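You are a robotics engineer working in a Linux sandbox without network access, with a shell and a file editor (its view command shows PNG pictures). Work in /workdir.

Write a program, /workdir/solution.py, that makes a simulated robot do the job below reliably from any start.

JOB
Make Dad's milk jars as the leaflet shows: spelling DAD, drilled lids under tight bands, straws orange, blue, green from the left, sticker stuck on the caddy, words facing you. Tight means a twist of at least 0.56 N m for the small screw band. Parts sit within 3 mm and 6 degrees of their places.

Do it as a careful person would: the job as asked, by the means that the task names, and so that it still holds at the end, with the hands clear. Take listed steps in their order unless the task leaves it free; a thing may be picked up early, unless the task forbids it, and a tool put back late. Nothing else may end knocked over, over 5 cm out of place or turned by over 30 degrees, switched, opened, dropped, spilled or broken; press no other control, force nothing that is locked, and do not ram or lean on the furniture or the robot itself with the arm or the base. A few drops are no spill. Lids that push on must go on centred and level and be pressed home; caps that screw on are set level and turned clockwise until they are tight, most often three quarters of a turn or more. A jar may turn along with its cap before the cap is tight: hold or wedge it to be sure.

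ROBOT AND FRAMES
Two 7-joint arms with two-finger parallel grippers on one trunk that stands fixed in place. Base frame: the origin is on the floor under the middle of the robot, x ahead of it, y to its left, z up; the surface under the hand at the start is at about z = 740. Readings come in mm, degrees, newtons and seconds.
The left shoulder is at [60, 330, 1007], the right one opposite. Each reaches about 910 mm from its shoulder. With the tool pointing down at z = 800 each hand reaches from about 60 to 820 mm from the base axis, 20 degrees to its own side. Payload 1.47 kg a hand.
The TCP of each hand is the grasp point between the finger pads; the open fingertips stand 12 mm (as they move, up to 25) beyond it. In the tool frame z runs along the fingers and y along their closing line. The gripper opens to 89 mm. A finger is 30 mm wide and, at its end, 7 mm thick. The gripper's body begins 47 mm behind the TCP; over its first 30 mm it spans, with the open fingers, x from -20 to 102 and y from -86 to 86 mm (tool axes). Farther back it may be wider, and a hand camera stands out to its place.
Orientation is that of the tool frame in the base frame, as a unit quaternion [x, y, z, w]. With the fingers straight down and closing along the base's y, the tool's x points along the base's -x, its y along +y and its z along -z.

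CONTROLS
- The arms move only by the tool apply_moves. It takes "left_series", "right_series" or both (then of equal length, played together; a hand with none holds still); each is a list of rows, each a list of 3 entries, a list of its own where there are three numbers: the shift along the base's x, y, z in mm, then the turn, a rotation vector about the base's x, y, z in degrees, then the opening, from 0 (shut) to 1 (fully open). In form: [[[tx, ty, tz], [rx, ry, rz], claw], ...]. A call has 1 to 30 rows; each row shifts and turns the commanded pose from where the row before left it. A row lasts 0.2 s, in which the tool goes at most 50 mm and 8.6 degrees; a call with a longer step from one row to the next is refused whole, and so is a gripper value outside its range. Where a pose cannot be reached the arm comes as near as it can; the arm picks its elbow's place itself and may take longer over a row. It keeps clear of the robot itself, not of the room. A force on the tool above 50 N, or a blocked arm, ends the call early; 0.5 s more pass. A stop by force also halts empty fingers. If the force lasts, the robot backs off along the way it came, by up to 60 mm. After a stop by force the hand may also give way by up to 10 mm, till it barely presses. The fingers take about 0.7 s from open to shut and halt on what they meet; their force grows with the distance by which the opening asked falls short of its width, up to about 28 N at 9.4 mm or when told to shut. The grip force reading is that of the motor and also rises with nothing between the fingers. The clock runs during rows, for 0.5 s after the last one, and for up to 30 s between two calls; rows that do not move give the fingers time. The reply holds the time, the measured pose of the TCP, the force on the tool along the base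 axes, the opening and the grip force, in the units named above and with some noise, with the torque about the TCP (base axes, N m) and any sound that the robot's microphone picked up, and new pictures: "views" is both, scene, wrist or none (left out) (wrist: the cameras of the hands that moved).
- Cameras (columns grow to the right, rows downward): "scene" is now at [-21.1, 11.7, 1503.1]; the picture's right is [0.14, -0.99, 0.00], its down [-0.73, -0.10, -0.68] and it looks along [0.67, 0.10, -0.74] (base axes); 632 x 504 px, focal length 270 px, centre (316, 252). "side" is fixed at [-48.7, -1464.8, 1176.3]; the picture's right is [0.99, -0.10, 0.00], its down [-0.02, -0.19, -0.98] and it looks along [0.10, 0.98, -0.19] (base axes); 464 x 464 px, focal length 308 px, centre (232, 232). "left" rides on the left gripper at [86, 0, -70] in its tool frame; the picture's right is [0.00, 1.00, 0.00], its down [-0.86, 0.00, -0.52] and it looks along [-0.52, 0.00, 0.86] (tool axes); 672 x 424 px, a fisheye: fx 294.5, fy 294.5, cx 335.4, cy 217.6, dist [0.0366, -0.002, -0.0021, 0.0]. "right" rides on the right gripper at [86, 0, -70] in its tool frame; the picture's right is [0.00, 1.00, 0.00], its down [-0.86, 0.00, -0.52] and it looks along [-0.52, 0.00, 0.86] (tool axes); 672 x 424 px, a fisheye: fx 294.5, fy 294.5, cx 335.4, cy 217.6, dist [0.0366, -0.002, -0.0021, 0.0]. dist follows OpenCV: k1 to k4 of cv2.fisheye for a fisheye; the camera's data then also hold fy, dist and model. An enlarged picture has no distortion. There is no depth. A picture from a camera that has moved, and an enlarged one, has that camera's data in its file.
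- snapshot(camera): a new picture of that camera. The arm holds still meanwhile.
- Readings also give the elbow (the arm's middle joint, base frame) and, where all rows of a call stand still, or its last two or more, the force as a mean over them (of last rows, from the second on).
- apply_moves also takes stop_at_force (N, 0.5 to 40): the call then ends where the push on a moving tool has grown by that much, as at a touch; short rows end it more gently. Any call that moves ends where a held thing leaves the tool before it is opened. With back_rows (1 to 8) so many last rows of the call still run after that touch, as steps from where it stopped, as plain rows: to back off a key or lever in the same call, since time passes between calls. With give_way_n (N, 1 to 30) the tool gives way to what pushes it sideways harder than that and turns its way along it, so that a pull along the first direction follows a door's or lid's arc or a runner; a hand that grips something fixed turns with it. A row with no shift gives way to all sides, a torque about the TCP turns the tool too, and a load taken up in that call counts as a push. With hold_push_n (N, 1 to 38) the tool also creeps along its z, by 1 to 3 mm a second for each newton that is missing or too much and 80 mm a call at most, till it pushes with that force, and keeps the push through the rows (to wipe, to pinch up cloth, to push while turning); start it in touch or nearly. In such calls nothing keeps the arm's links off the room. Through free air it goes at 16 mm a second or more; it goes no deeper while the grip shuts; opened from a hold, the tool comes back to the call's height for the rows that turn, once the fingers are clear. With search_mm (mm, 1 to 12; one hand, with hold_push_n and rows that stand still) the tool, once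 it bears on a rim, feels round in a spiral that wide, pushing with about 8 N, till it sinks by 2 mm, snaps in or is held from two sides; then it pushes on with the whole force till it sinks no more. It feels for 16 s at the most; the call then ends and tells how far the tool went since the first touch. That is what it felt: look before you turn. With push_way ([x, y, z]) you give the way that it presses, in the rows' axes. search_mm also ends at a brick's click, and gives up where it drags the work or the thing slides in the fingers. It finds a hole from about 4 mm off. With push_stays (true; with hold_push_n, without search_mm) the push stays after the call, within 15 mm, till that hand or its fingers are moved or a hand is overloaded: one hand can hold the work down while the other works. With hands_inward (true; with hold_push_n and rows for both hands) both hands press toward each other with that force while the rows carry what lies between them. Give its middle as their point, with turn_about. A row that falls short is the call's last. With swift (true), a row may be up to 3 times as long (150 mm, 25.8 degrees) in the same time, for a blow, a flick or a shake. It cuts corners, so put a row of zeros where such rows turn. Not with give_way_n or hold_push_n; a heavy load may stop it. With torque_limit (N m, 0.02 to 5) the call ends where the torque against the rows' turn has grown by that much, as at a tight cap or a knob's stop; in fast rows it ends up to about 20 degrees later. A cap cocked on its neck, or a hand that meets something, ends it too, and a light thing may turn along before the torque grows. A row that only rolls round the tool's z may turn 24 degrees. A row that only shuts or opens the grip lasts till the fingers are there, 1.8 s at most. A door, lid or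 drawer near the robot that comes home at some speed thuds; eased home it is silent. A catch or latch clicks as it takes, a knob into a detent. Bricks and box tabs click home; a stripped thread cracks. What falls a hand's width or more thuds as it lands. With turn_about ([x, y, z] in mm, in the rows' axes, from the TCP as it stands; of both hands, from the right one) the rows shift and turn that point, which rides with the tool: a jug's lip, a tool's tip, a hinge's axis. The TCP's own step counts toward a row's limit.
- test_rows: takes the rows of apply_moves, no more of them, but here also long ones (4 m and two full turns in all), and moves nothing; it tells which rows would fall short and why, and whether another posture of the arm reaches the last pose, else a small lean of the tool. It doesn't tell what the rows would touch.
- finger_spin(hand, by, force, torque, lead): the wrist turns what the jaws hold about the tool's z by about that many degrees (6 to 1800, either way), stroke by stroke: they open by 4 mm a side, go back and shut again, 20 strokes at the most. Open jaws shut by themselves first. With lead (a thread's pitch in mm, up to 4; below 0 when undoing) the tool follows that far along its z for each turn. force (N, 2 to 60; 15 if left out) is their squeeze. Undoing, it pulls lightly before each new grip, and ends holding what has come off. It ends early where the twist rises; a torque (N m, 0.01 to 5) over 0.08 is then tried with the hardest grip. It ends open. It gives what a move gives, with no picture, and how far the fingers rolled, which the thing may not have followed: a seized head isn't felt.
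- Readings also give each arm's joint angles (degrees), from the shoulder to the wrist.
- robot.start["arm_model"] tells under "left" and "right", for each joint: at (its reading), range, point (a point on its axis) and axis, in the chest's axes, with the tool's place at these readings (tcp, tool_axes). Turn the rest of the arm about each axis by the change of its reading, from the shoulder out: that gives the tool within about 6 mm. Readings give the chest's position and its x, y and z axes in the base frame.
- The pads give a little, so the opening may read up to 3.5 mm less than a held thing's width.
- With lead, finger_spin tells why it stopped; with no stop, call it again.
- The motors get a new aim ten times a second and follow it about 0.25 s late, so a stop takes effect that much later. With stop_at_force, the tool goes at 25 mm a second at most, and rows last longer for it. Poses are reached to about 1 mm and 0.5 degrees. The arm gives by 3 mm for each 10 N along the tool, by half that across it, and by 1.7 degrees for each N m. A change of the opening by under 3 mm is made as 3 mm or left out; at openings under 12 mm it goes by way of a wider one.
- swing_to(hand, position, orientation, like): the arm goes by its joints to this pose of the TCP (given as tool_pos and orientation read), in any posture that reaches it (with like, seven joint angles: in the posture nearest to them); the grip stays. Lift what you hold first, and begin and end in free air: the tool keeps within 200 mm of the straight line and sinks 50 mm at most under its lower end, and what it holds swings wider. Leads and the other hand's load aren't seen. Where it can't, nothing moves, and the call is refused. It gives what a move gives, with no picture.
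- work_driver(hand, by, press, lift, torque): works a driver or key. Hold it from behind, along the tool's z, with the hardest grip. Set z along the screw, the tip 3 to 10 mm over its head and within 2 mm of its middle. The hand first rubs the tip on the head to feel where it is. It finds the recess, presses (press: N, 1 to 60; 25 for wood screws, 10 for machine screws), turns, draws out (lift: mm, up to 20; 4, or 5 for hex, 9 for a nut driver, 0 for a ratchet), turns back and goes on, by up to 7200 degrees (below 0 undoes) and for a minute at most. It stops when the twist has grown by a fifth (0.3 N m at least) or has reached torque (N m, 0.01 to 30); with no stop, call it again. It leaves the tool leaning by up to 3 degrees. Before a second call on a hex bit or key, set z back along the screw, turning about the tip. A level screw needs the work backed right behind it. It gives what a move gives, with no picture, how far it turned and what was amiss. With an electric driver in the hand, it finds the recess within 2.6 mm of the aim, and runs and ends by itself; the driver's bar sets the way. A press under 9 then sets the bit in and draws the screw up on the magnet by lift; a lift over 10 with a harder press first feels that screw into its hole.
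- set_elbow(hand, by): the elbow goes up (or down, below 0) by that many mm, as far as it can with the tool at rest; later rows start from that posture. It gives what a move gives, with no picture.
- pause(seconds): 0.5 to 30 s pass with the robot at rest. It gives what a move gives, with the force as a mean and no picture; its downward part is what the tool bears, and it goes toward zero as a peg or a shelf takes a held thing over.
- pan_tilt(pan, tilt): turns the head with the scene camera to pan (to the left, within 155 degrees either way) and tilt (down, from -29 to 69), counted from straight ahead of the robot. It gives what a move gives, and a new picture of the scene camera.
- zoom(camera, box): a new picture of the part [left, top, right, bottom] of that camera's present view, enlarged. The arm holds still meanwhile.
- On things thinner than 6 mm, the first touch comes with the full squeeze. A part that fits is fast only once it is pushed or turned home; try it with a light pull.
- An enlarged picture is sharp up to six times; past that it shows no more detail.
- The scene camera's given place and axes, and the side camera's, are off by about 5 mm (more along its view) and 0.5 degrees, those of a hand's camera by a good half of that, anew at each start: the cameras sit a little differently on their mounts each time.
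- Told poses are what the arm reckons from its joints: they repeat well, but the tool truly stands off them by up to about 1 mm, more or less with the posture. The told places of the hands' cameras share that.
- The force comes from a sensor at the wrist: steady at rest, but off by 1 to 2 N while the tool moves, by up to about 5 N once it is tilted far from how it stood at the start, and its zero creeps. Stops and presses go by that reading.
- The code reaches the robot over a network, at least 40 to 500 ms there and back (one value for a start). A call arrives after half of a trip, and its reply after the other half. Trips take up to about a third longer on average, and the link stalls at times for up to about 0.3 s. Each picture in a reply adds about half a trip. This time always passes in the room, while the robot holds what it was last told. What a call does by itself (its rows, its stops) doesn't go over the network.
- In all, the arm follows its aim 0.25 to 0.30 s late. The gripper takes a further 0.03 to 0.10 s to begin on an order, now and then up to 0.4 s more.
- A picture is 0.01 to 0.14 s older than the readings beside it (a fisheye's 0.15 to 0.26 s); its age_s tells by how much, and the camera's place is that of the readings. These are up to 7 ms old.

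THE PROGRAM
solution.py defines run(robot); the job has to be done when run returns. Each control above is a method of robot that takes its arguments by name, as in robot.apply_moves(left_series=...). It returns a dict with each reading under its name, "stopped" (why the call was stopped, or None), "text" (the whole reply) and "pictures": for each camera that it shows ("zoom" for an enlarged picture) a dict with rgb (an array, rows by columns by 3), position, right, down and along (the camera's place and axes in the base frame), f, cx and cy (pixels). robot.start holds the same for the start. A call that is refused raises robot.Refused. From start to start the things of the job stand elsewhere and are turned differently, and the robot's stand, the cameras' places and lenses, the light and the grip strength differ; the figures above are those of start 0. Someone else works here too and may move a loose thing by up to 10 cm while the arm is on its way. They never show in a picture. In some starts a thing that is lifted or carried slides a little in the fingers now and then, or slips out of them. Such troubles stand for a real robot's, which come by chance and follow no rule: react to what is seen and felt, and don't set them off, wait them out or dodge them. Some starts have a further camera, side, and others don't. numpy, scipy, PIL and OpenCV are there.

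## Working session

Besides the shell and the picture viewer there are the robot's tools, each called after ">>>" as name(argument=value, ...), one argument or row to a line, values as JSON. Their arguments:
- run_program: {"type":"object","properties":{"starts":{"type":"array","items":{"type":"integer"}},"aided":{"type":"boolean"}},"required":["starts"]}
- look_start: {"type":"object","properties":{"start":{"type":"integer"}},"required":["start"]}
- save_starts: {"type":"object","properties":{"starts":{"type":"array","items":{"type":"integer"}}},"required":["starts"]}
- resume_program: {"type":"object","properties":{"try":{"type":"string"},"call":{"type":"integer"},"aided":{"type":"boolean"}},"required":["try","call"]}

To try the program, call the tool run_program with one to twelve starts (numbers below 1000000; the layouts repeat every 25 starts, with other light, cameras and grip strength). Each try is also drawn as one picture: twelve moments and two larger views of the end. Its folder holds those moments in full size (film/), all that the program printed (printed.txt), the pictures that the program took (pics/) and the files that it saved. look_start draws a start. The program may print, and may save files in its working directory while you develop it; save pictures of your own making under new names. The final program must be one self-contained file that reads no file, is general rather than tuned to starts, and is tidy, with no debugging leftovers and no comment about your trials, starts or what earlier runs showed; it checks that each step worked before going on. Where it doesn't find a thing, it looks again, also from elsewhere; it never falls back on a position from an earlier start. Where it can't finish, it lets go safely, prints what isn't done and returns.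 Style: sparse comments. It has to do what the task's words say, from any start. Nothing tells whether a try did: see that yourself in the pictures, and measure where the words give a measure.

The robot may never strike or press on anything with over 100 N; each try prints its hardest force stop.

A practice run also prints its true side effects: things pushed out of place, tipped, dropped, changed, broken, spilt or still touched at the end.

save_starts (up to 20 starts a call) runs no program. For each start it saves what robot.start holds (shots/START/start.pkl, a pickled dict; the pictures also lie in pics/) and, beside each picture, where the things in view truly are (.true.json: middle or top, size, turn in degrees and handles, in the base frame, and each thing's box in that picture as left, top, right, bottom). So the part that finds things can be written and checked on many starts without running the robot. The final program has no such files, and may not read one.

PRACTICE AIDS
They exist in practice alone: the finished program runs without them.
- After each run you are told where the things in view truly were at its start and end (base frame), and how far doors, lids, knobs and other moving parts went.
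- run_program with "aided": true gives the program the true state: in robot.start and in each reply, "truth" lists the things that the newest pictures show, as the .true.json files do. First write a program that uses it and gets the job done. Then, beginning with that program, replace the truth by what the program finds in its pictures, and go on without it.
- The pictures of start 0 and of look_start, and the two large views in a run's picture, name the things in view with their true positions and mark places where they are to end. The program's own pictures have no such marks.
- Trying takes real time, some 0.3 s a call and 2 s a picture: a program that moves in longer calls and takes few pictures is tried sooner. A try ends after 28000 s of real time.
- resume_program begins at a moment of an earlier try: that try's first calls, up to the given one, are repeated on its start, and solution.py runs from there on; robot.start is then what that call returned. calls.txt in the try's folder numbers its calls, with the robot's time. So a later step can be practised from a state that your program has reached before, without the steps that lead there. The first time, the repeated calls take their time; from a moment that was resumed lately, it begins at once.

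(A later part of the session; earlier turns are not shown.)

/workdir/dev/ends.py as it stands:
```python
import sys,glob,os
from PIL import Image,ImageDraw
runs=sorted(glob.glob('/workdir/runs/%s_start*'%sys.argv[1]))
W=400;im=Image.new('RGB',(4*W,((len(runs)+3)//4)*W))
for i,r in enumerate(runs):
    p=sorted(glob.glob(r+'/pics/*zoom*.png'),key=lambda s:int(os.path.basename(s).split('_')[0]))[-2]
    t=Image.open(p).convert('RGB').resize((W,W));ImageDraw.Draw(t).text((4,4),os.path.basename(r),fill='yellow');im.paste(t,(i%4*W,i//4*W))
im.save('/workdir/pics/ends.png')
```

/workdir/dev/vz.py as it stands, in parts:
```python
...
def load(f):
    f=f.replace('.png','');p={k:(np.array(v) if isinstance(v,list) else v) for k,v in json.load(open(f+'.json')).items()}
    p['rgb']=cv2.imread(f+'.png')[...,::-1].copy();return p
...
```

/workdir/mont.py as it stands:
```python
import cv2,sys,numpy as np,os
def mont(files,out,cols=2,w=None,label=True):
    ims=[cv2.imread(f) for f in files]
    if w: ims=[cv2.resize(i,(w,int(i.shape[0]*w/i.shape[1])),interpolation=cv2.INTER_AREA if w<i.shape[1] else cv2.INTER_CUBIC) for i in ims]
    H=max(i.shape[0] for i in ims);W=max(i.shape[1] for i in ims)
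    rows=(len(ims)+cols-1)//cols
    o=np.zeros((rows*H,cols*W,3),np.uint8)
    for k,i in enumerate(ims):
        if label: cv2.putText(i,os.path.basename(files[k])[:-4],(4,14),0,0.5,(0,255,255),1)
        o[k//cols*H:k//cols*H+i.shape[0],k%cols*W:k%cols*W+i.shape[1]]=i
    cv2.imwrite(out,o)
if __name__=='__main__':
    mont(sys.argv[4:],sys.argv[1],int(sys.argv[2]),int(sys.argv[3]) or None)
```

>>> run_program(
  starts=[300,301,302,303,304,305,306,307,308,309,310,311],
)

```text
start 300: the program ran to its end; ended at 1051 s after 697 calls; force stops 0; side effects: none; picture: runs/059_start300/film.png
truly, at the start (base frame, mm): oak jar caddy middle [604.0, 34.0, 757.0], turned -88.0 degrees; small mason jar middle [590.0, 322.0, 793.0], turned -89.0 degrees; small drilled lid middle [659.0, -177.0, 759.0], turned -90.0 degrees; striped straw middle [756.0, 306.0, 825.0], turned -89.0 degrees; small mason jar middle [607.0, 229.0, 793.0], turned -89.0 degrees; small drilled lid middle [658.0, -269.0, 759.0], turned -90.0 degrees; striped straw middle [753.0, 426.0, 825.0], turned -89.0 degrees; small mason jar middle [551.0, 434.0, 793.0], turned 120.0 degrees; small drilled lid middle [658.0, -361.0, 759.0], turned -90.0 degrees; striped straw middle [754.0, 366.0, 825.0], turned -89.0 degrees; speech bubble sticker middle [568.0, -252.0, 786.0], turned -90.0 degrees; small screw band middle [746.0, -177.0, 753.0], turned -90.0 degrees; small screw band middle [745.0, -361.0, 753.0], turned -90.0 degrees; small screw band middle [745.0, -269.0, 753.0], turned -90.0 degrees
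truly, at the end (base frame, mm): oak jar caddy middle [428.0, -4.0, 757.0], turned -90.0 degrees; small mason jar middle [453.0, 70.0, 799.0], turned -90.0 degrees; small drilled lid middle [453.0, -78.0, 847.0], turned -91.0 degrees; striped straw middle [454.0, 69.0, 832.0], turned -122.0 degrees; small mason jar middle [454.0, -5.0, 799.0], turned -90.0 degrees; small drilled lid middle [454.0, -5.0, 847.0], turned -90.0 degrees; striped straw middle [454.0, -4.0, 832.0], turned -121.0 degrees; small mason jar middle [453.0, -78.0, 799.0], turned -90.0 degrees; small drilled lid middle [453.0, 70.0, 847.0], turned -90.0 degrees; striped straw middle [454.0, -77.0, 832.0], turned -121.0 degrees; speech bubble sticker middle [393.0, -5.0, 774.0], turned -91.0 degrees; small screw band middle [453.0, -78.0, 843.0], turned -99.0 degrees; small screw band middle [453.0, 70.0, 843.0], turned -97.0 degrees; small screw band middle [454.0, -5.0, 843.0], turned -97.0 degrees

start 301: the program ran to its end; ended at 1685 s after 834 calls; force stops 0; side effects: none; picture: runs/059_start301/film.png
truly, at the start (base frame, mm): oak jar caddy middle [609.0, -6.0, 757.0], turned 13.0 degrees; small mason jar middle [584.0, 297.0, 793.0], turned -91.0 degrees; small drilled lid middle [660.0, -185.0, 759.0], turned -90.0 degrees; striped straw middle [749.0, 274.0, 825.0], turned -91.0 degrees; small mason jar middle [598.0, 203.0, 793.0], turned -91.0 degrees; small drilled lid middle [660.0, -277.0, 759.0], turned -90.0 degrees; striped straw middle [751.0, 394.0, 825.0], turned -91.0 degrees; small mason jar middle [550.0, 382.0, 793.0], turned 22.0 degrees; small drilled lid middle [660.0, -369.0, 759.0], turned -90.0 degrees; striped straw middle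 [750.0, 334.0, 825.0], turned -91.0 degrees; speech bubble sticker middle [570.0, -261.0, 786.0], turned -90.0 degrees; small screw band middle [747.0, -185.0, 753.0], turned -90.0 degrees; small screw band middle [747.0, -369.0, 753.0], turned -90.0 degrees; small screw band middle [747.0, -277.0, 753.0], turned -90.0 degrees; lid tray middle [655.0, -280.0, 763.0], turned -90.0 degrees; jar tray middle [645.0, 296.0, 760.0], turned -91.0 degrees
truly, at the end (base frame, mm): oak jar caddy middle [427.0, -4.0, 757.0], turned -91.0 degrees; small mason jar middle [451.0, -78.0, 799.0], turned -91.0 degrees; small drilled lid middle [452.0, 69.0, 847.0], turned -90.0 degrees; striped straw middle [453.0, 69.0, 832.0], turned -125.0 degrees; small mason jar middle [453.0, -5.0, 799.0], turned -90.0 degrees; small drilled lid middle [453.0, -5.0, 847.0], turned -91.0 degrees; striped straw middle [453.0, -5.0, 832.0], turned -125.0 degrees; small mason jar middle [452.0, 70.0, 799.0], turned -90.0 degrees; small drilled lid middle [452.0, -78.0, 847.0], turned -91.0 degrees; striped straw middle [451.0, -78.0, 832.0], turned -124.0 degrees; speech bubble sticker middle [392.0, -4.0, 774.0], turned -91.0 degrees; small screw band middle [452.0, 70.0, 843.0], turned -100.0 degrees; small screw band middle [451.0, -78.0, 843.0], turned -97.0 degrees; small screw band middle [453.0, -5.0, 843.0], turned -97.0 degrees

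start 302: the program ran to its end; ended at 1103 s after 722 calls; force stops 0; side effects: none; picture: runs/059_start302/film.png
truly, at the start (base frame, mm): oak jar caddy middle [538.0, 27.0, 757.0], turned -147.0 degrees; small mason jar middle [587.0, 326.0, 793.0], turned -87.0 degrees; small drilled lid middle [651.0, -172.0, 759.0], turned -91.0 degrees; striped straw middle [753.0, 315.0, 825.0], turned -87.0 degrees; small mason jar middle [606.0, 234.0, 793.0], turned -87.0 degrees; small drilled lid middle [648.0, -264.0, 759.0], turned -91.0 degrees; striped straw middle [746.0, 435.0, 825.0], turned -87.0 degrees; small mason jar middle [607.0, 413.0, 793.0], turned -85.0 degrees; small drilled lid middle [646.0, -356.0, 759.0], turned -91.0 degrees; striped straw middle [749.0, 375.0, 825.0], turned -87.0 degrees; speech bubble sticker middle [558.0, -246.0, 786.0], turned -91.0 degrees; small screw band middle [738.0, -174.0, 753.0], turned -91.0 degrees; small screw band middle [733.0, -358.0, 753.0], turned -91.0 degrees; small screw band middle [735.0, -266.0, 753.0], turned -91.0 degrees; jar tray middle [647.0, 330.0, 760.0], turned -87.0 degrees; lid tray middle [643.0, -267.0, 763.0], turned -91.0 degrees
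truly, at the end (base frame, mm): oak jar caddy middle [426.0, -6.0, 757.0], turned -91.0 degrees; small mason jar middle [450.0, -81.0, 799.0], turned -91.0 degrees; small drilled lid middle [450.0, -81.0, 847.0], turned -94.0 degrees; striped straw middle [453.0, 67.0, 832.0], turned -120.0 degrees; small mason jar middle [451.0, -7.0, 799.0], turned -91.0 degrees; small drilled lid middle [452.0, -7.0, 847.0], turned -92.0 degrees; striped straw middle [452.0, -8.0, 832.0], turned -119.0 degrees; small mason jar middle [452.0, 68.0, 799.0], turned -91.0 degrees; small drilled lid middle [452.0, 68.0, 847.0], turned -92.0 degrees; striped straw middle [450.0, -80.0, 832.0], turned -121.0 degrees; speech bubble sticker middle [391.0, -6.0, 774.0], turned -92.0 degrees; small screw band middle [450.0, -81.0, 843.0], turned -99.0 degrees; small screw band middle [452.0, 68.0, 843.0], turned -101.0 degrees; small screw band middle [452.0, -7.0, 843.0], turned -103.0 degrees
turning the caddy to the front: the caddy has moved

start 303: the program ran to its end; ended at 1248 s after 707 calls; force stops 0; side effects: none; picture: runs/059_start303/film.png
truly, at the start (base frame, mm): oak jar caddy middle [576.0, 13.0, 757.0], turned 32.0 degrees; small mason jar middle [591.0, 321.0, 793.0], turned -88.0 degrees; small drilled lid middle [660.0, -185.0, 759.0], turned -90.0 degrees; striped straw middle [757.0, 306.0, 825.0], turned -88.0 degrees; small mason jar middle [609.0, 228.0, 793.0], turned -88.0 degrees; small drilled lid middle [660.0, -277.0, 759.0], turned -90.0 degrees; striped straw middle [753.0, 426.0, 825.0], turned -88.0 degrees; small mason jar middle [599.0, 414.0, 793.0], turned -88.0 degrees; small drilled lid middle [660.0, -369.0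, 759.0], turned -90.0 degrees; striped straw middle [755.0, 366.0, 825.0], turned -88.0 degrees; speech bubble sticker middle [570.0, -260.0, 786.0], turned -90.0 degrees; small screw band middle [747.0, -185.0, 753.0], turned -90.0 degrees; small screw band middle [747.0, -369.0, 753.0], turned -90.0 degrees; small screw band middle [747.0, -277.0, 753.0], turned -90.0 degrees; lid tray middle [655.0, -280.0, 763.0], turned -90.0 degrees; jar tray middle [652.0, 323.0, 760.0], turned -88.0 degrees
truly, at the end (base frame, mm): oak jar caddy middle [427.0, -5.0, 757.0], turned -90.0 degrees; small mason jar middle [453.0, -78.0, 799.0], turned -90.0 degrees; small drilled lid middle [452.0, -5.0, 847.0], turned -103.0 degrees; striped straw middle [453.0, 69.0, 832.0], turned -122.0 degrees; small mason jar middle [452.0, -5.0, 799.0], turned -90.0 degrees; small drilled lid middle [452.0, 70.0, 847.0], turned -89.0 degrees; striped straw middle [452.0, -5.0, 832.0], turned -118.0 degrees; small mason jar middle [452.0, 70.0, 799.0], turned -89.0 degrees; small drilled lid middle [453.0, -78.0, 847.0], turned -91.0 degrees; striped straw middle [454.0, -78.0, 832.0], turned -116.0 degrees; speech bubble sticker middle [394.0, -4.0, 774.0], turned -91.0 degrees; small screw band middle [453.0, -5.0, 843.0], turned -98.0 degrees; small screw band middle [453.0, -78.0, 843.0], turned -102.0 degrees; small screw band middle [452.0, 70.0, 843.0], turned -98.0 degrees
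jar 3: the jar has slipped

start 304: the program ran to its end; ended at 1299 s after 683 calls; force stops 0; side effects: none; picture: runs/059_start304/film.png
truly, at the start (base frame, mm): oak jar caddy middle [674.0, 55.0, 757.0], turned -11.0 degrees; small mason jar middle [597.0, 317.0, 793.0], turned -90.0 degrees; small drilled lid middle [660.0, -185.0, 759.0], turned -90.0 degrees; striped straw middle [762.0, 298.0, 825.0], turned -90.0 degrees; small mason jar middle [612.0, 224.0, 793.0], turned -90.0 degrees; small drilled lid middle [660.0, -277.0, 759.0], turned -90.0 degrees; striped straw middle [761.0, 418.0, 825.0], turned -90.0 degrees; small mason jar middle [563.0, 406.0, 793.0], turned -134.0 degrees; small drilled lid middle [660.0, -369.0, 759.0], turned -90.0 degrees; striped straw middle [761.0, 358.0, 825.0], turned -90.0 degrees; speech bubble sticker middle [570.0, -260.0, 786.0], turned -90.0 degrees; small screw band middle [747.0, -185.0, 753.0], turned -90.0 degrees; small screw band middle [747.0, -369.0, 753.0], turned -90.0 degrees; small screw band middle [747.0, -277.0, 753.0], turned -90.0 degrees; lid tray middle [655.0, -280.0, 763.0], turned -90.0 degrees; jar tray middle [657.0, 318.0, 760.0], turned -90.0 degrees
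truly, at the end (base frame, mm): oak jar caddy middle [425.0, -7.0, 757.0], turned -91.0 degrees; small mason jar middle [449.0, -82.0, 799.0], turned -92.0 degrees; small drilled lid middle [450.0, -7.0, 847.0], turned -92.0 degrees; striped straw middle [451.0, 67.0, 832.0], turned -123.0 degrees; small mason jar middle [450.0, -7.0, 799.0], turned -91.0 degrees; small drilled lid middle [449.0, -81.0, 847.0], turned -92.0 degrees; striped straw middle [450.0, -7.0, 832.0], turned -123.0 degrees; small mason jar middle [451.0, 67.0, 799.0], turned -91.0 degrees; small drilled lid middle [451.0, 67.0, 847.0], turned -91.0 degrees; striped straw middle [449.0, -82.0, 832.0], turned -123.0 degrees; speech bubble sticker middle [392.0, -7.0, 774.0], turned -92.0 degrees; small screw band middle [449.0, -82.0, 843.0], turned -99.0 degrees; small screw band middle [451.0, 67.0, 843.0], turned -99.0 degrees; small screw band middle [450.0, -7.0, 843.0], turned -99.0 degrees

start 305: the program ran to its end; ended at 1257 s after 699 calls; force stops 0; side effects: none; picture: runs/059_start305/film.png
truly, at the start (base frame, mm): oak jar caddy middle [620.0, -2.0, 757.0], turned 14.0 degrees; small mason jar middle [588.0, 287.0, 793.0], turned -92.0 degrees; small drilled lid middle [651.0, -193.0, 759.0], turned -94.0 degrees; striped straw middle [753.0, 263.0, 825.0], turned -92.0 degrees; small mason jar middle [601.0, 194.0, 793.0], turned -92.0 degrees; small drilled lid middle [644.0, -285.0, 759.0], turned -94.0 degrees; striped straw middle [756.0, 383.0, 825.0], turned -92.0 degrees; small mason jar middle [587.0, 395.0, 793.0], turned 86.0 degrees; small drilled lid middle [637.0, -377.0, 759.0], turned -94.0 degrees; striped straw middle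 [754.0, 323.0, 825.0], turned -92.0 degrees; speech bubble sticker middle [555.0, -262.0, 786.0], turned -94.0 degrees; small screw band middle [737.0, -200.0, 753.0], turned -94.0 degrees; small screw band middle [724.0, -383.0, 753.0], turned -94.0 degrees; small screw band middle [730.0, -292.0, 753.0], turned -94.0 degrees; jar tray middle [648.0, 286.0, 760.0], turned -92.0 degrees
truly, at the end (base frame, mm): oak jar caddy middle [428.0, -6.0, 757.0], turned -90.0 degrees; small mason jar middle [453.0, 68.0, 799.0], turned -90.0 degrees; small drilled lid middle [453.0, -81.0, 847.0], turned -95.0 degrees; striped straw middle [453.0, 68.0, 832.0], turned -125.0 degrees; small mason jar middle [453.0, -7.0, 799.0], turned -90.0 degrees; small drilled lid middle [454.0, -6.0, 847.0], turned -92.0 degrees; striped straw middle [454.0, -7.0, 832.0], turned -125.0 degrees; small mason jar middle [453.0, -81.0, 799.0], turned -90.0 degrees; small drilled lid middle [453.0, 68.0, 847.0], turned -95.0 degrees; striped straw middle [454.0, -82.0, 832.0], turned -126.0 degrees; speech bubble sticker middle [393.0, -7.0, 774.0], turned -90.0 degrees; small screw band middle [453.0, -81.0, 843.0], turned -103.0 degrees; small screw band middle [453.0, 68.0, 843.0], turned -101.0 degrees; small screw band middle [454.0, -7.0, 843.0], turned -100.0 degrees

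start 306: the program ran to its end; ended at 1191 s after 696 calls; force stops 0; side effects: none; picture: runs/059_start306/film.png
truly, at the start (base frame, mm): oak jar caddy middle [609.0, -78.0, 757.0], turned -85.0 degrees; small mason jar middle [595.0, 220.0, 793.0], turned -90.0 degrees; small drilled lid middle [656.0, -289.0, 759.0], turned -92.0 degrees; striped straw middle [760.0, 200.0, 825.0], turned -90.0 degrees; small mason jar middle [610.0, 127.0, 793.0], turned -90.0 degrees; small drilled lid middle [653.0, -380.0, 759.0], turned -92.0 degrees; striped straw middle [760.0, 320.0, 825.0], turned -90.0 degrees; small mason jar middle [577.0, 322.0, 793.0], turned 111.0 degrees; small drilled lid middle [650.0, -472.0, 759.0], turned -92.0 degrees; striped straw middle [760.0, 260.0, 825.0], turned -90.0 degrees; speech bubble sticker middle [563.0, -361.0, 786.0], turned -92.0 degrees; small screw band middle [743.0, -291.0, 753.0], turned -92.0 degrees; small screw band middle [737.0, -475.0, 753.0], turned -92.0 degrees; small screw band middle [740.0, -383.0, 753.0], turned -92.0 degrees; jar tray middle [655.0, 220.0, 760.0], turned -90.0 degrees
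truly, at the end (base frame, mm): oak jar caddy middle [425.0, -8.0, 757.0], turned -92.0 degrees; small mason jar middle [453.0, 65.0, 799.0], turned -91.0 degrees; small drilled lid middle [449.0, -84.0, 847.0], turned -94.0 degrees; striped straw middle [453.0, 66.0, 832.0], turned -124.0 degrees; small mason jar middle [451.0, -10.0, 799.0], turned -92.0 degrees; small drilled lid middle [451.0, -10.0, 847.0], turned -95.0 degrees; striped straw middle [451.0, -11.0, 832.0], turned -114.0 degrees; small mason jar middle [449.0, -84.0, 799.0], turned -92.0 degrees; small drilled lid middle [453.0, 65.0, 847.0], turned -105.0 degrees; striped straw middle [449.0, -84.0, 832.0], turned -123.0 degrees; speech bubble sticker middle [392.0, -7.0, 774.0], turned -91.0 degrees; small screw band middle [449.0, -84.0, 843.0], turned -101.0 degrees; small screw band middle [453.0, 65.0, 843.0], turned -103.0 degrees; small screw band middle [451.0, -10.0, 843.0], turned -101.0 degrees; lid tray middle [647.0, -383.0, 763.0], turned -92.0 degrees

start 307: the program ran to its end; ended at 1274 s after 716 calls; force stops 0; side effects: none; picture: runs/059_start307/film.png
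truly, at the start (base frame, mm): oak jar caddy middle [528.0, 10.0, 757.0], turned 29.0 degrees; small mason jar middle [591.0, 309.0, 793.0], turned -92.0 degrees; small drilled lid middle [660.0, -185.0, 759.0], turned -90.0 degrees; striped straw middle [755.0, 283.0, 825.0], turned -92.0 degrees; small mason jar middle [602.0, 216.0, 793.0], turned -92.0 degrees; small drilled lid middle [660.0, -277.0, 759.0], turned -90.0 degrees; striped straw middle [760.0, 402.0, 825.0], turned -92.0 degrees; small mason jar middle [547.0, 407.0, 793.0], turned 123.0 degrees; small drilled lid middle [660.0, -369.0, 759.0], turned -90.0 degrees; striped straw middle [757.0, 342.0, 825.0], turned -92.0 degrees; speech bubble sticker middle [570.0, -260.0, 786.0], turned -90.0 degrees; small screw band middle [747.0, -185.0, 753.0], turned -90.0 degrees; small screw band middle [747.0, -369.0, 753.0], turned -90.0 degrees; small screw band middle [747.0, -277.0, 753.0], turned -90.0 degrees; jar tray middle [651.0, 307.0, 760.0], turned -92.0 degrees
truly, at the end (base frame, mm): oak jar caddy middle [427.0, -3.0, 757.0], turned -90.0 degrees; small mason jar middle [453.0, 70.0, 799.0], turned -90.0 degrees; small drilled lid middle [453.0, -3.0, 847.0], turned -90.0 degrees; striped straw middle [454.0, 69.0, 832.0], turned -118.0 degrees; small mason jar middle [453.0, -3.0, 799.0], turned -89.0 degrees; small drilled lid middle [454.0, -78.0, 847.0], turned -90.0 degrees; striped straw middle [453.0, -3.0, 832.0], turned -126.0 degrees; small mason jar middle [454.0, -78.0, 799.0], turned -90.0 degrees; small drilled lid middle [453.0, 71.0, 847.0], turned -91.0 degrees; striped straw middle [455.0, -78.0, 832.0], turned -126.0 degrees; speech bubble sticker middle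 [393.0, -4.0, 774.0], turned -90.0 degrees; small screw band middle [455.0, -78.0, 843.0], turned -99.0 degrees; small screw band middle [453.0, 70.0, 843.0], turned -97.0 degrees; small screw band middle [453.0, -3.0, 843.0], turned -97.0 degrees
jar 3: the jar has slipped

start 308: the program ran to its end; ended at 1444 s after 823 calls; force stops 0; side effects: none; picture: runs/059_start308/film.png
truly, at the start (base frame, mm): oak jar caddy middle [614.0, 29.0, 757.0], turned 169.0 degrees; small mason jar middle [584.0, 311.0, 793.0], turned -86.0 degrees; small drilled lid middle [659.0, -189.0, 759.0], turned -92.0 degrees; striped straw middle [750.0, 302.0, 825.0], turned -86.0 degrees; small mason jar middle [605.0, 219.0, 793.0], turned -86.0 degrees; small drilled lid middle [656.0, -281.0, 759.0], turned -92.0 degrees; striped straw middle [743.0, 421.0, 825.0], turned -86.0 degrees; small mason jar middle [588.0, 404.0, 793.0], turned -86.0 degrees; small drilled lid middle [654.0, -373.0, 759.0], turned -92.0 degrees; striped straw middle [746.0, 362.0, 825.0], turned -86.0 degrees; speech bubble sticker middle [566.0, -262.0, 786.0], turned -92.0 degrees; small screw band middle [746.0, -191.0, 753.0], turned -92.0 degrees; small screw band middle [741.0, -375.0, 753.0], turned -92.0 degrees; small screw band middle [743.0, -283.0, 753.0], turned -92.0 degrees; jar tray middle [644.0, 315.0, 760.0], turned -86.0 degrees
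truly, at the end (base frame, mm): oak jar caddy middle [426.0, -7.0, 757.0], turned -91.0 degrees; small mason jar middle [451.0, -80.0, 799.0], turned -90.0 degrees; small drilled lid middle [451.0, -80.0, 847.0], turned -94.0 degrees; striped straw middle [452.0, 68.0, 832.0], turned -120.0 degrees; small mason jar middle [451.0, -8.0, 799.0], turned -90.0 degrees; small drilled lid middle [451.0, -8.0, 847.0], turned -102.0 degrees; striped straw middle [451.0, -7.0, 832.0], turned -120.0 degrees; small mason jar middle [452.0, 68.0, 799.0], turned -91.0 degrees; small drilled lid middle [451.0, 68.0, 847.0], turned -93.0 degrees; striped straw middle [452.0, -80.0, 832.0], turned -120.0 degrees; speech bubble sticker middle [390.0, -6.0, 774.0], turned -91.0 degrees; small screw band middle [451.0, -80.0, 843.0], turned -99.0 degrees; small screw band middle [452.0, 68.0, 843.0], turned -109.0 degrees; small screw band middle [451.0, -8.0, 843.0], turned -99.0 degrees
jar 1: the jar has slid too far in the fingers

start 309: the program ran to its end; ended at 1253 s after 685 calls; force stops 0; side effects: none; picture: runs/059_start309/film.png
truly, at the start (base frame, mm): oak jar caddy middle [603.0, 11.0, 757.0], turned -6.0 degrees; small mason jar middle [591.0, 330.0, 793.0], turned -92.0 degrees; small drilled lid middle [653.0, -193.0, 759.0], turned -90.0 degrees; striped straw middle [755.0, 304.0, 825.0], turned -92.0 degrees; small mason jar middle [603.0, 236.0, 793.0], turned -92.0 degrees; small drilled lid middle [654.0, -285.0, 759.0], turned -90.0 degrees; striped straw middle [759.0, 424.0, 825.0], turned -92.0 degrees; small mason jar middle [592.0, 445.0, 793.0], turned 9.0 degrees; small drilled lid middle [654.0, -377.0, 759.0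], turned -90.0 degrees; striped straw middle [757.0, 364.0, 825.0], turned -92.0 degrees; speech bubble sticker middle [564.0, -269.0, 786.0], turned -90.0 degrees; small screw band middle [740.0, -193.0, 753.0], turned -90.0 degrees; small screw band middle [741.0, -377.0, 753.0], turned -90.0 degrees; small screw band middle [741.0, -285.0, 753.0], turned -90.0 degrees; lid tray middle [649.0, -288.0, 763.0], turned -90.0 degrees; jar tray middle [651.0, 328.0, 760.0], turned -92.0 degrees
truly, at the end (base frame, mm): oak jar caddy middle [426.0, -9.0, 757.0], turned -91.0 degrees; small mason jar middle [451.0, -83.0, 799.0], turned -90.0 degrees; small drilled lid middle [452.0, -10.0, 847.0], turned -91.0 degrees; striped straw middle [455.0, 63.0, 832.0], turned -125.0 degrees; small mason jar middle [452.0, -10.0, 799.0], turned -91.0 degrees; small drilled lid middle [454.0, 64.0, 847.0], turned -90.0 degrees; striped straw middle [452.0, -10.0, 832.0], turned -126.0 degrees; small mason jar middle [454.0, 64.0, 799.0], turned -91.0 degrees; small drilled lid middle [451.0, -83.0, 847.0], turned -90.0 degrees; striped straw middle [450.0, -84.0, 832.0], turned -125.0 degrees; speech bubble sticker middle [392.0, -8.0, 774.0], turned -91.0 degrees; small screw band middle [451.0, -83.0, 843.0], turned -95.0 degrees; small screw band middle [455.0, 64.0, 843.0], turned -98.0 degrees; small screw band middle [452.0, -10.0, 843.0], turned -96.0 degrees

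start 310: the program ran to its end; ended at 1308 s after 667 calls; force stops 0; side effects: none; picture: runs/059_start310/film.png
truly, at the start (base frame, mm): oak jar caddy middle [579.0, 67.0, 757.0], turned 25.0 degrees; small mason jar middle [592.0, 362.0, 793.0], turned -91.0 degrees; small drilled lid middle [660.0, -135.0, 759.0], turned -90.0 degrees; striped straw middle [756.0, 338.0, 825.0], turned -91.0 degrees; small mason jar middle [604.0, 268.0, 793.0], turned -91.0 degrees; small drilled lid middle [660.0, -227.0, 759.0], turned -90.0 degrees; striped straw middle [759.0, 458.0, 825.0], turned -91.0 degrees; small mason jar middle [584.0, 454.0, 793.0], turned 79.0 degrees; small drilled lid middle [660.0, -319.0, 759.0], turned -90.0 degrees; striped straw middle [758.0, 398.0, 825.0], turned -91.0 degrees; speech bubble sticker middle [570.0, -210.0, 786.0], turned -90.0 degrees; small screw band middle [747.0, -135.0, 753.0], turned -90.0 degrees; small screw band middle [747.0, -319.0, 753.0], turned -90.0 degrees; small screw band middle [747.0, -227.0, 753.0], turned -90.0 degrees; lid tray middle [655.0, -230.0, 763.0], turned -90.0 degrees; jar tray middle [652.0, 360.0, 760.0], turned -91.0 degrees
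truly, at the end (base frame, mm): oak jar caddy middle [427.0, -5.0, 757.0], turned -90.0 degrees; small mason jar middle [453.0, 70.0, 799.0], turned -90.0 degrees; small drilled lid middle [453.0, 70.0, 847.0], turned -90.0 degrees; striped straw middle [454.0, 71.0, 832.0], turned -125.0 degrees; small mason jar middle [453.0, -4.0, 799.0], turned -90.0 degrees; small drilled lid middle [454.0, -79.0, 847.0], turned -92.0 degrees; striped straw middle [454.0, -5.0, 832.0], turned -125.0 degrees; small mason jar middle [454.0, -79.0, 799.0], turned -90.0 degrees; small drilled lid middle [454.0, -4.0, 847.0], turned -90.0 degrees; striped straw middle [455.0, -79.0, 832.0], turned -125.0 degrees; speech bubble sticker middle [393.0, -4.0, 774.0], turned -90.0 degrees; small screw band middle [453.0, 70.0, 843.0], turned -96.0 degrees; small screw band middle [454.0, -79.0, 843.0], turned -99.0 degrees; small screw band middle [453.0, -4.0, 843.0], turned -96.0 degrees

start 311: the program ran to its end; ended at 1153 s after 691 calls; force stops 0; side effects: none; picture: runs/059_start311/film.png
truly, at the start (base frame, mm): oak jar caddy middle [559.0, 34.0, 757.0], turned -169.0 degrees; small mason jar middle [595.0, 320.0, 793.0], turned -90.0 degrees; small drilled lid middle [662.0, -179.0, 759.0], turned -90.0 degrees; striped straw middle [760.0, 300.0, 825.0], turned -90.0 degrees; small mason jar middle [610.0, 227.0, 793.0], turned -90.0 degrees; small drilled lid middle [662.0, -271.0, 759.0], turned -90.0 degrees; striped straw middle [760.0, 420.0, 825.0], turned -90.0 degrees; small mason jar middle [572.0, 497.0, 787.0], turned -1.0 degrees; small drilled lid middle [661.0, -363.0, 759.0], turned -90.0 degrees; striped straw middle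 [760.0, 360.0, 825.0], turned -90.0 degrees; speech bubble sticker middle [571.0, -254.0, 786.0], turned -90.0 degrees; small screw band middle [749.0, -179.0, 753.0], turned -90.0 degrees; small screw band middle [748.0, -363.0, 753.0], turned -90.0 degrees; small screw band middle [749.0, -271.0, 753.0], turned -90.0 degrees; jar tray middle [655.0, 320.0, 760.0], turned -90.0 degrees; lid tray middle [657.0, -274.0, 763.0], turned -90.0 degrees
truly, at the end (base frame, mm): oak jar caddy middle [427.0, -5.0, 757.0], turned -91.0 degrees; small mason jar middle [454.0, 69.0, 799.0], turned -91.0 degrees; small drilled lid middle [452.0, -5.0, 847.0], turned -91.0 degrees; striped straw middle [454.0, 68.0, 832.0], turned -117.0 degrees; small mason jar middle [452.0, -5.0, 799.0], turned -91.0 degrees; small drilled lid middle [451.0, -80.0, 847.0], turned -91.0 degrees; striped straw middle [451.0, -5.0, 832.0], turned -113.0 degrees; small mason jar middle [451.0, -80.0, 799.0], turned -91.0 degrees; small drilled lid middle [454.0, 69.0, 847.0], turned -91.0 degrees; striped straw middle [451.0, -80.0, 832.0], turned -118.0 degrees; speech bubble sticker middle [392.0, -4.0, 774.0], turned -91.0 degrees; small screw band middle [451.0, -80.0, 843.0], turned -99.0 degrees; small screw band middle [454.0, 69.0, 843.0], turned -97.0 degrees; small screw band middle [452.0, -5.0, 843.0], turned -97.0 degrees
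```

```bash
cd /workdir && python3 dev/ends.py 059 && cat runs/059_*/printed.txt
```

```text
turning the caddy to the front: the caddy has moved
jar 3: the jar has slipped
jar 3: the jar has slipped
jar 1: the jar has slid too far in the fingers
```

View /workdir/pics/ends.png

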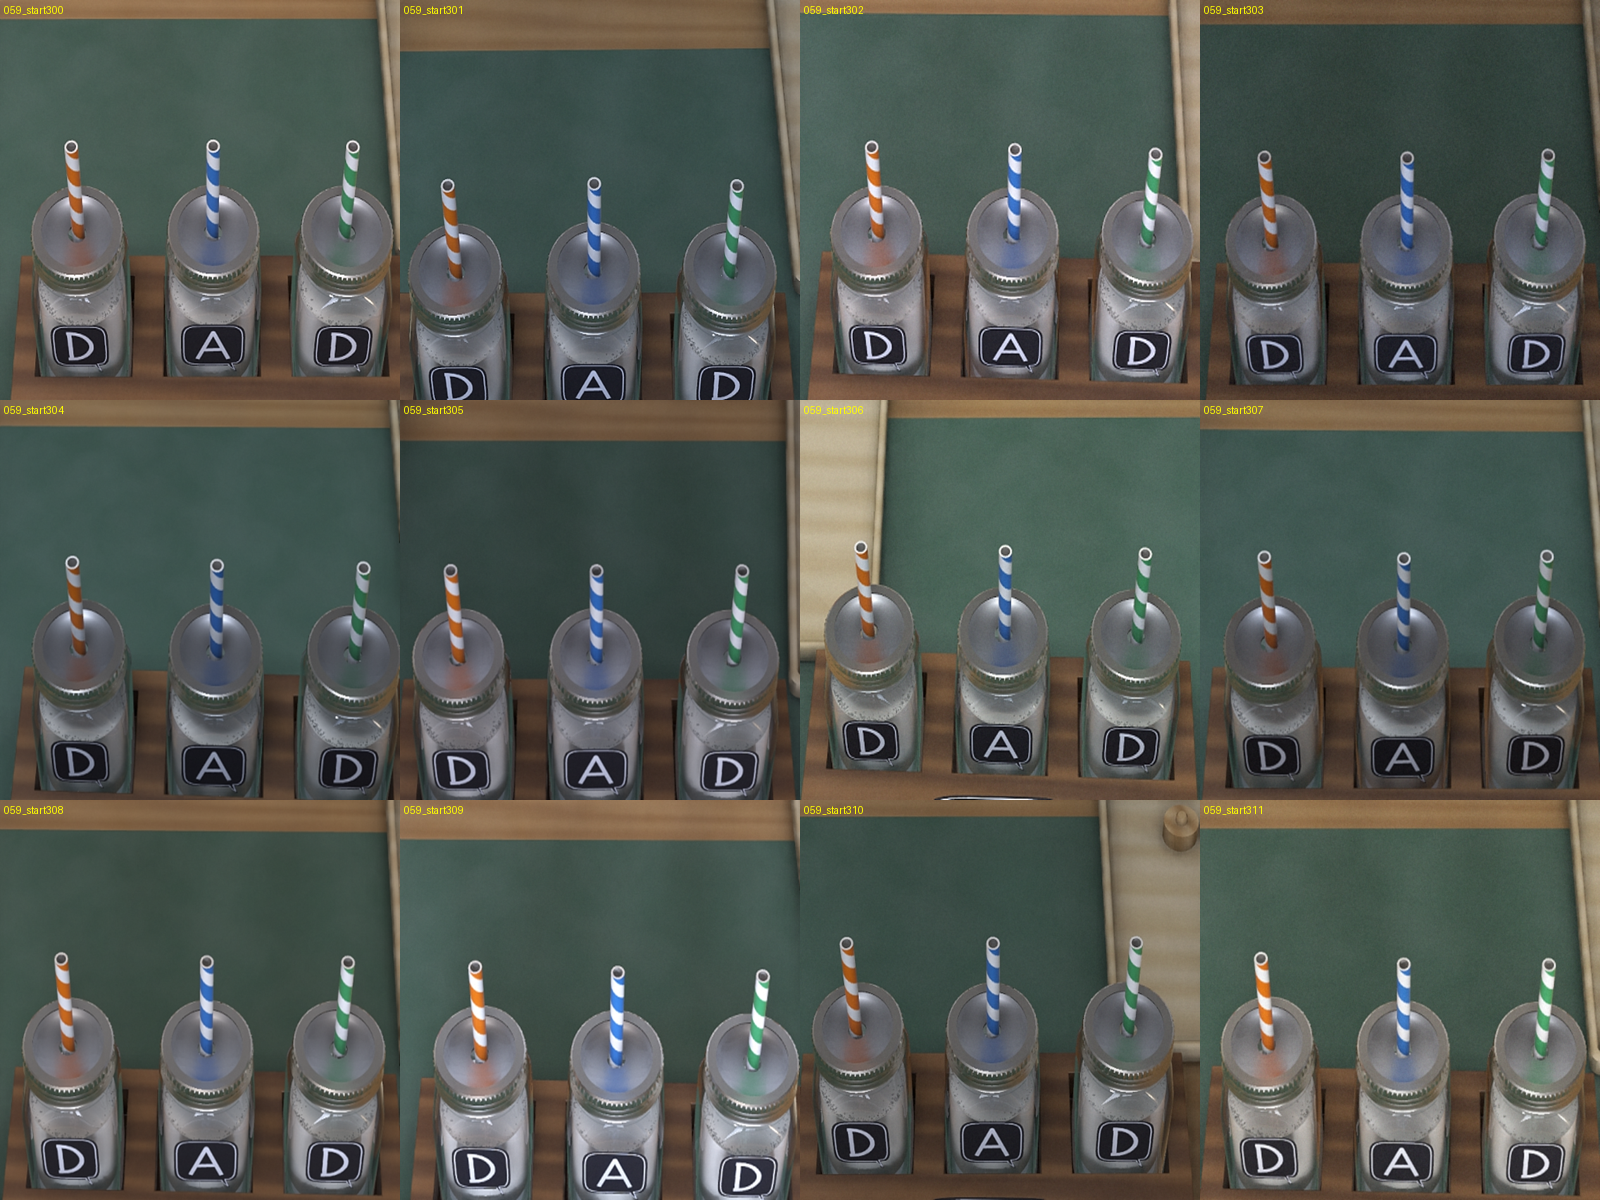

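View /workdir/runs/059_start301/film.png

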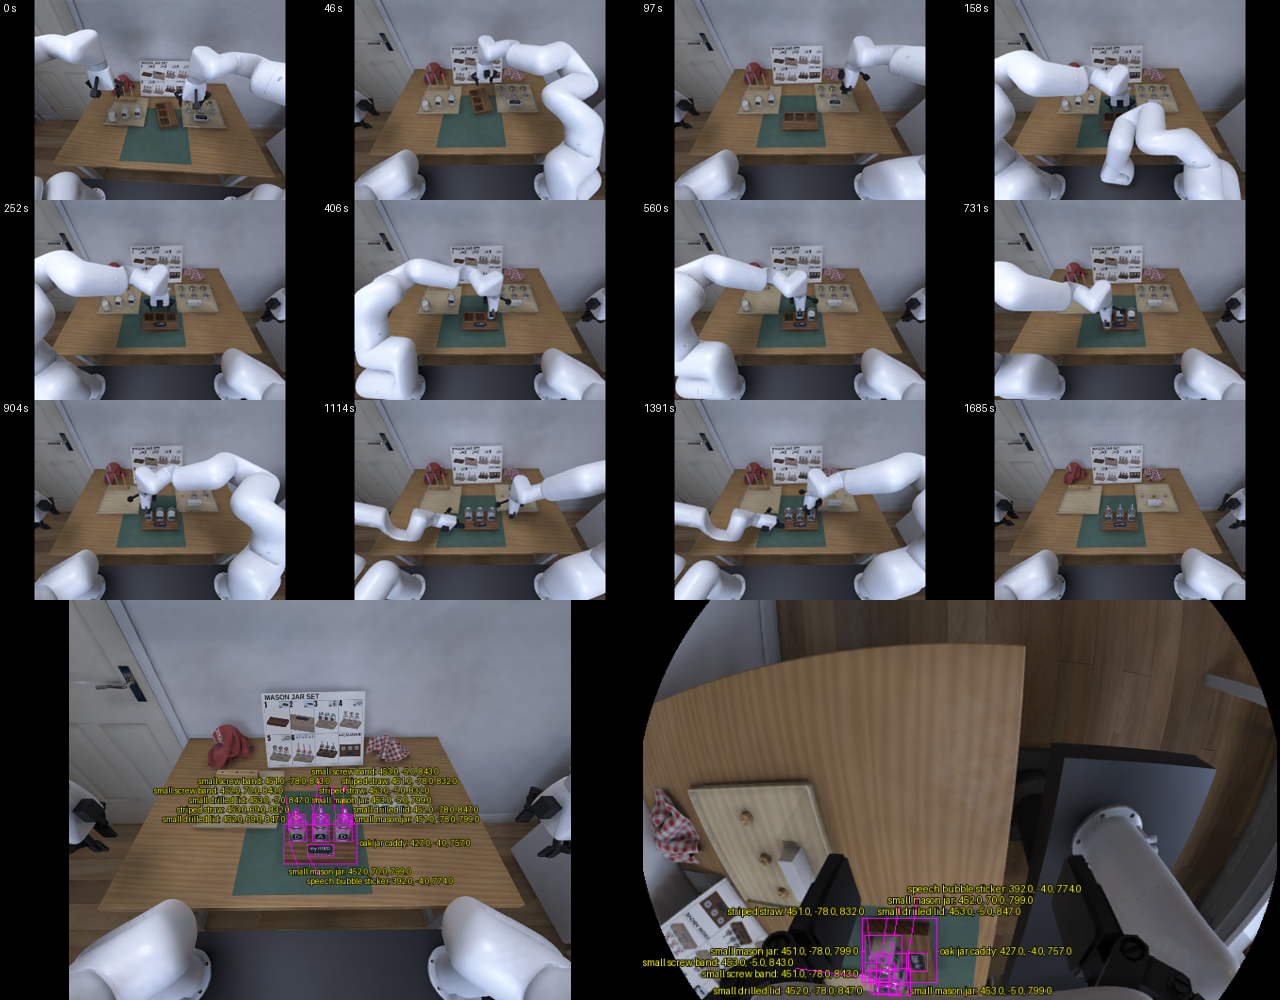

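```bash
cd /workdir/runs && for r in 059_start301 059_start310 059_start308; do echo $r; python3 - <<E
L=[l.split() for l in open('$r/calls.txt')]
c={'apply_moves':'m','pause':'.','zoom':'Z','swing_to':'S','finger_spin':'F','snapshot':'P','pan_tilt':'T'}
print(''.join(c.get(l[-1],'?') for l in L))
E
done
```

```text
059_start301
PPTSmm.ZmSmm.ZmSSZZZSmm.Zm.Zmmmmmmmmm.ZSZZZSm.ZmSm.ZSmm.mmZm.m.mmmm.mmmmm.Z.Zm.m.m.Zm.m.m.Zm.mm.mmmmmmmmmmmmSmmmmm.mmmm.mmmm.m.ZZSZZZSm.Zm.Zm.Zm.Zmm.Zmm.Zm.m.m.m.Zm.mm.m.Zm.Zm.Zm.ZZm.Zm.Zm.m.m.mmmm.m.m.mmmm.m.m.mmmm.m.m.mmmm.m.m.mmmmm.ZmSm.Zmm.Zm.m.Zm.mm.m.Zm.Zm.Zm.ZZm.Zm.Zm.m.m.mmmm.mmm.mmm.m.m.mmm.m.m.mmmmm.ZSZZZSm.Zm.Zm.Zm.Zm.Zm.Zm.Zm.mm.m.Zm.Zm.Zm.ZZm.Zm.Zm.mmm.m.m.mmmm.m.m.mmmm.mmm.m.m.mmmm.m.m.mmmm.Zm.m.m.mmmm.m.m.mmmm.ZSZZZSm.Zm.Zm.m.m.Zmmmmm.ZZm.m.m.mmmm.Zm.Zm.Zm.m.m.Zmmmmm.ZZm.m.m.mmmmm.Zm.Zm.Zm.m.m.Zmmmmm.ZZm.m.m.mmmmm.ZSZZZSmm.Zm.Zmmm.mmZZZSm.Zm.Zm.m.m.Zmm.mmm.Zm.Zm.m.m.mmFmmmmmmmm.Zm.Zm.m.m.mm.m.Zmmmmm.Zm.Zm.mFmmmmmmm.Zm.Zm.m.m.Zmmmmm.Zm.Zm.m.m.mmmm.mFmmmmmmmmSmmSZZZSmm.Zm.ZSZZZSm.Zm.Zm.mmmmmm.ZZm.m.m.m.ZZm.m.m.mmmmmmmZSZZZSm.Zm.Zm.mmmmmm.ZZm.m.m.m.ZZm.m.mmmmmmZSZZZSm.Zm.Zm.mmmmmm.ZZm.m.m.m.ZZm.m.m.mmmmmmmZSZZZ
059_start310
PPTSmm.ZmSmm.ZmSSZZZSmm.Zm.Zmmmmmmmmm.ZSZZZSm.ZmSm.ZSmm.mmZm.m.mmmm.mmmmm.Z.Zm.m.Zm.m.m.Zm.m.m.mmm.mmmmmmmmmmmmSmmmmm.mmmm.mmmm.m.ZZSZZZSm.Zm.Zm.Zm.Zm.m.Zm.mm.m.Zmm.Zm.Zm.ZZm.Zm.Zm.m.m.mmmmm.ZmSm.Zmm.Zm.Zm.mm.m.Zm.Zm.Zm.ZZm.Zm.Zm.mmmm.ZmSm.Zmm.Zm.Zm.mm.m.Zm.Zm.Zm.ZZm.Zm.Zm.m.m.mmmm.m.m.mmmmm.ZSZZZSm.Zm.Zm.m.m.Zmmmmm.ZZm.mmmm.Zm.Zm.Zm.m.m.Zmmmmm.ZZm.m.m.mmmmm.Zm.Zm.Zm.m.m.Zmmmmm.ZZm.m.m.mmmmm.ZSZZZSmm.Zm.Zmmm.mmZZZSm.Zm.Zm.m.m.m.Zmmmmm.Zm.Zm.m.m.mmFmmmmmmm.Zm.Zm.m.m.Zmmmmm.Zm.Zm.m.m.mmFmmmmmmm.Zm.Zm.m.m.mm.m.Zmmmmm.Zm.Zm.m.m.mmFmmmmmmmmSmmSZZZSmm.Zm.ZSZZZSm.Zm.Zm.mmmmmm.ZZm.m.m.mmmmmmmZSZZZSm.Zm.Zm.mmmmmm.ZZm.m.m.mmmmmmZSZZZSm.Zm.Zm.mmmmmm.ZZm.m.m.mmmmmmmZSZZZ
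059_start308
PPTSmm.ZmSmm.ZmSSZZZSmm.Zm.Zmmmmmmmmm.ZSZZZSm.ZmSm.ZSmm.mmZm.m.mmmm.mmmmm.Z.Zm.Zm.m.m.m.Zm.mm.mmmmmmmmmmmmSmmmmm.mmmm.mmmm.m.ZZSZZZSm.Zm.Zm.Zm.mm.m.m.Zm.Zm.ZmSmmmmSZZZSmm.Zm.ZSm.Zm.Zm.Zm.Zm.Zm.Zm.Zm.Zmm.Zm.Zm.Zm.Zm.Zm.Zm.Zm.Zm.Zm.Zm.mm.m.Zm.Zm.Zm.ZZm.Zm.Zm.m.m.mmmm.m.m.mmmm.m.m.mmmm.m.m.mmmm.m.mmmm.ZSZZZSm.Zmm.Zm.Zm.mm.m.Zm.Zm.Zm.ZZm.Zm.Zm.m.m.mmmm.m.m.mmmmm.ZmSm.Zm.Zm.Zm.mm.m.Zm.Zm.Zm.ZZm.Zm.Zm.mmmm.ZSZZZSm.Zm.Zm.m.m.Zmmmmm.ZZm.mmmm.Zm.Zm.Zm.m.m.Zmmmmm.ZZm.m.m.mmmmm.Zm.Zm.Zm.m.m.Zmmmmm.ZZm.m.mmmm.ZSZZZSmm.Zm.Zmmm.mmZZZSm.Zm.Zm.m.m.m.Zmmmmm.Zm.Zm.m.m.mmFmmmmmmmmmm.Zm.Zm.m.m.Zmmmmm.Zm.Zm.m.m.mmmm.m.m.mmFmmmmmmmmm.Zm.Zm.m.m.Zmmmmm.Zm.Zm.m.m.mmmm.mFmmmmmmmmmmSmmSZZZSmm.Zm.ZSZZZSm.Zm.Zm.mmmmmm.ZZm.m.m.m.ZZm.m.m.mmmmmmmZSZZZSm.Zm.Zm.mmmmmm.ZZm.m.m.m.ZZm.m.m.mmmmmmmZSZZZSm.Zm.Zm.m.mmmmmm.ZZm.m.m.m.ZZm.m.m.mmmmmmmZSZZZ
```

```bash
cd /workdir/runs/059_start308 && ls pics | grep png | awk -F_ '$1>150 && $1<290' | tr '\n' ' '; python3 - <<'E'
import json,glob
for f in sorted(glob.glob('pics/*.json')):
    n=int(f[5:8])
    if 150<n<260:
        d=json.load(open(f)); print(f[5:8],d.get('position'),end='; ')
E
```

```text
154_zoom.png 155_zoom.png 158_zoom.png 159_zoom.png 160_zoom.png 164_zoom.png 168_zoom.png 171_zoom.png 182_zoom.png 186_zoom.png 189_zoom.png 198_zoom.png 199_zoom.png 200_zoom.png 206_zoom.png 209_zoom.png 213_zoom.png 216_zoom.png 220_zoom.png 223_zoom.png 226_zoom.png 229_zoom.png 233_zoom.png 236_zoom.png 241_zoom.png 244_zoom.png 247_zoom.png 250_zoom.png 254_zoom.png 257_zoom.png 260_zoom.png 263_zoom.png 267_zoom.png 270_zoom.png 278_zoom.png 281_zoom.png 285_zoom.png 288_zoom.png 289_zoom.png 154 [514.0, -4.2, 969.8]; 155 [514.0, -4.2, 969.8]; 158 [-22.7, -0.2, 1499.4]; 159 [-22.7, -0.2, 1499.4]; 160 [-22.7, -0.2, 1499.4]; 164 [490.6, 349.2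, 954.8]; 168 [584.2, 320.0, 956.5]; 171 [580.3, 398.4, 944.7]; 182 [499.1, 398.5, 908.2]; 186 [436.0, 399.0, 913.4]; 189 [380.4, 272.6, 913.1]; 198 [-22.7, -0.2, 1499.4]; 199 [-22.7, -0.2, 1499.4]; 200 [-22.7, -0.2, 1499.4]; 206 [390.8, 110.4, 998.3]; 209 [394.1, 111.4, 998.4]; 213 [307.9, 257.1, 955.2]; 216 [375.5, 191.0, 955.6]; 220 [451.6, 257.9, 955.1]; 223 [388.4, 190.3, 955.1]; 226 [453.7, 114.9, 955.6]; 229 [387.5, 180.3, 955.4]; 233 [311.6, 112.6, 955.3]; 236 [376.7, 180.4, 955.6]; 241 [381.4, 287.0, 955.3]; 244 [382.4, 193.3, 955.4]; 247 [483.1, 186.9, 956.1]; 250 [389.4, 185.0, 956.0]; 254 [383.3, 84.9, 955.3]; 257 [382.1, 178.1, 955.6]; 
```

```bash
cd /workdir/runs/059_start308/pics && python3 /workdir/mont.py /workdir/pics/m.png 5 300 182_zoom.png 189_zoom.png 198_zoom.png 213_zoom.png 216_zoom.png 220_zoom.png 226_zoom.png 233_zoom.png 241_zoom.png 247_zoom.png 254_zoom.png 260_zoom.png 263_zoom.png 267_zoom.png 270_zoom.png
```

```text
(no output)
```

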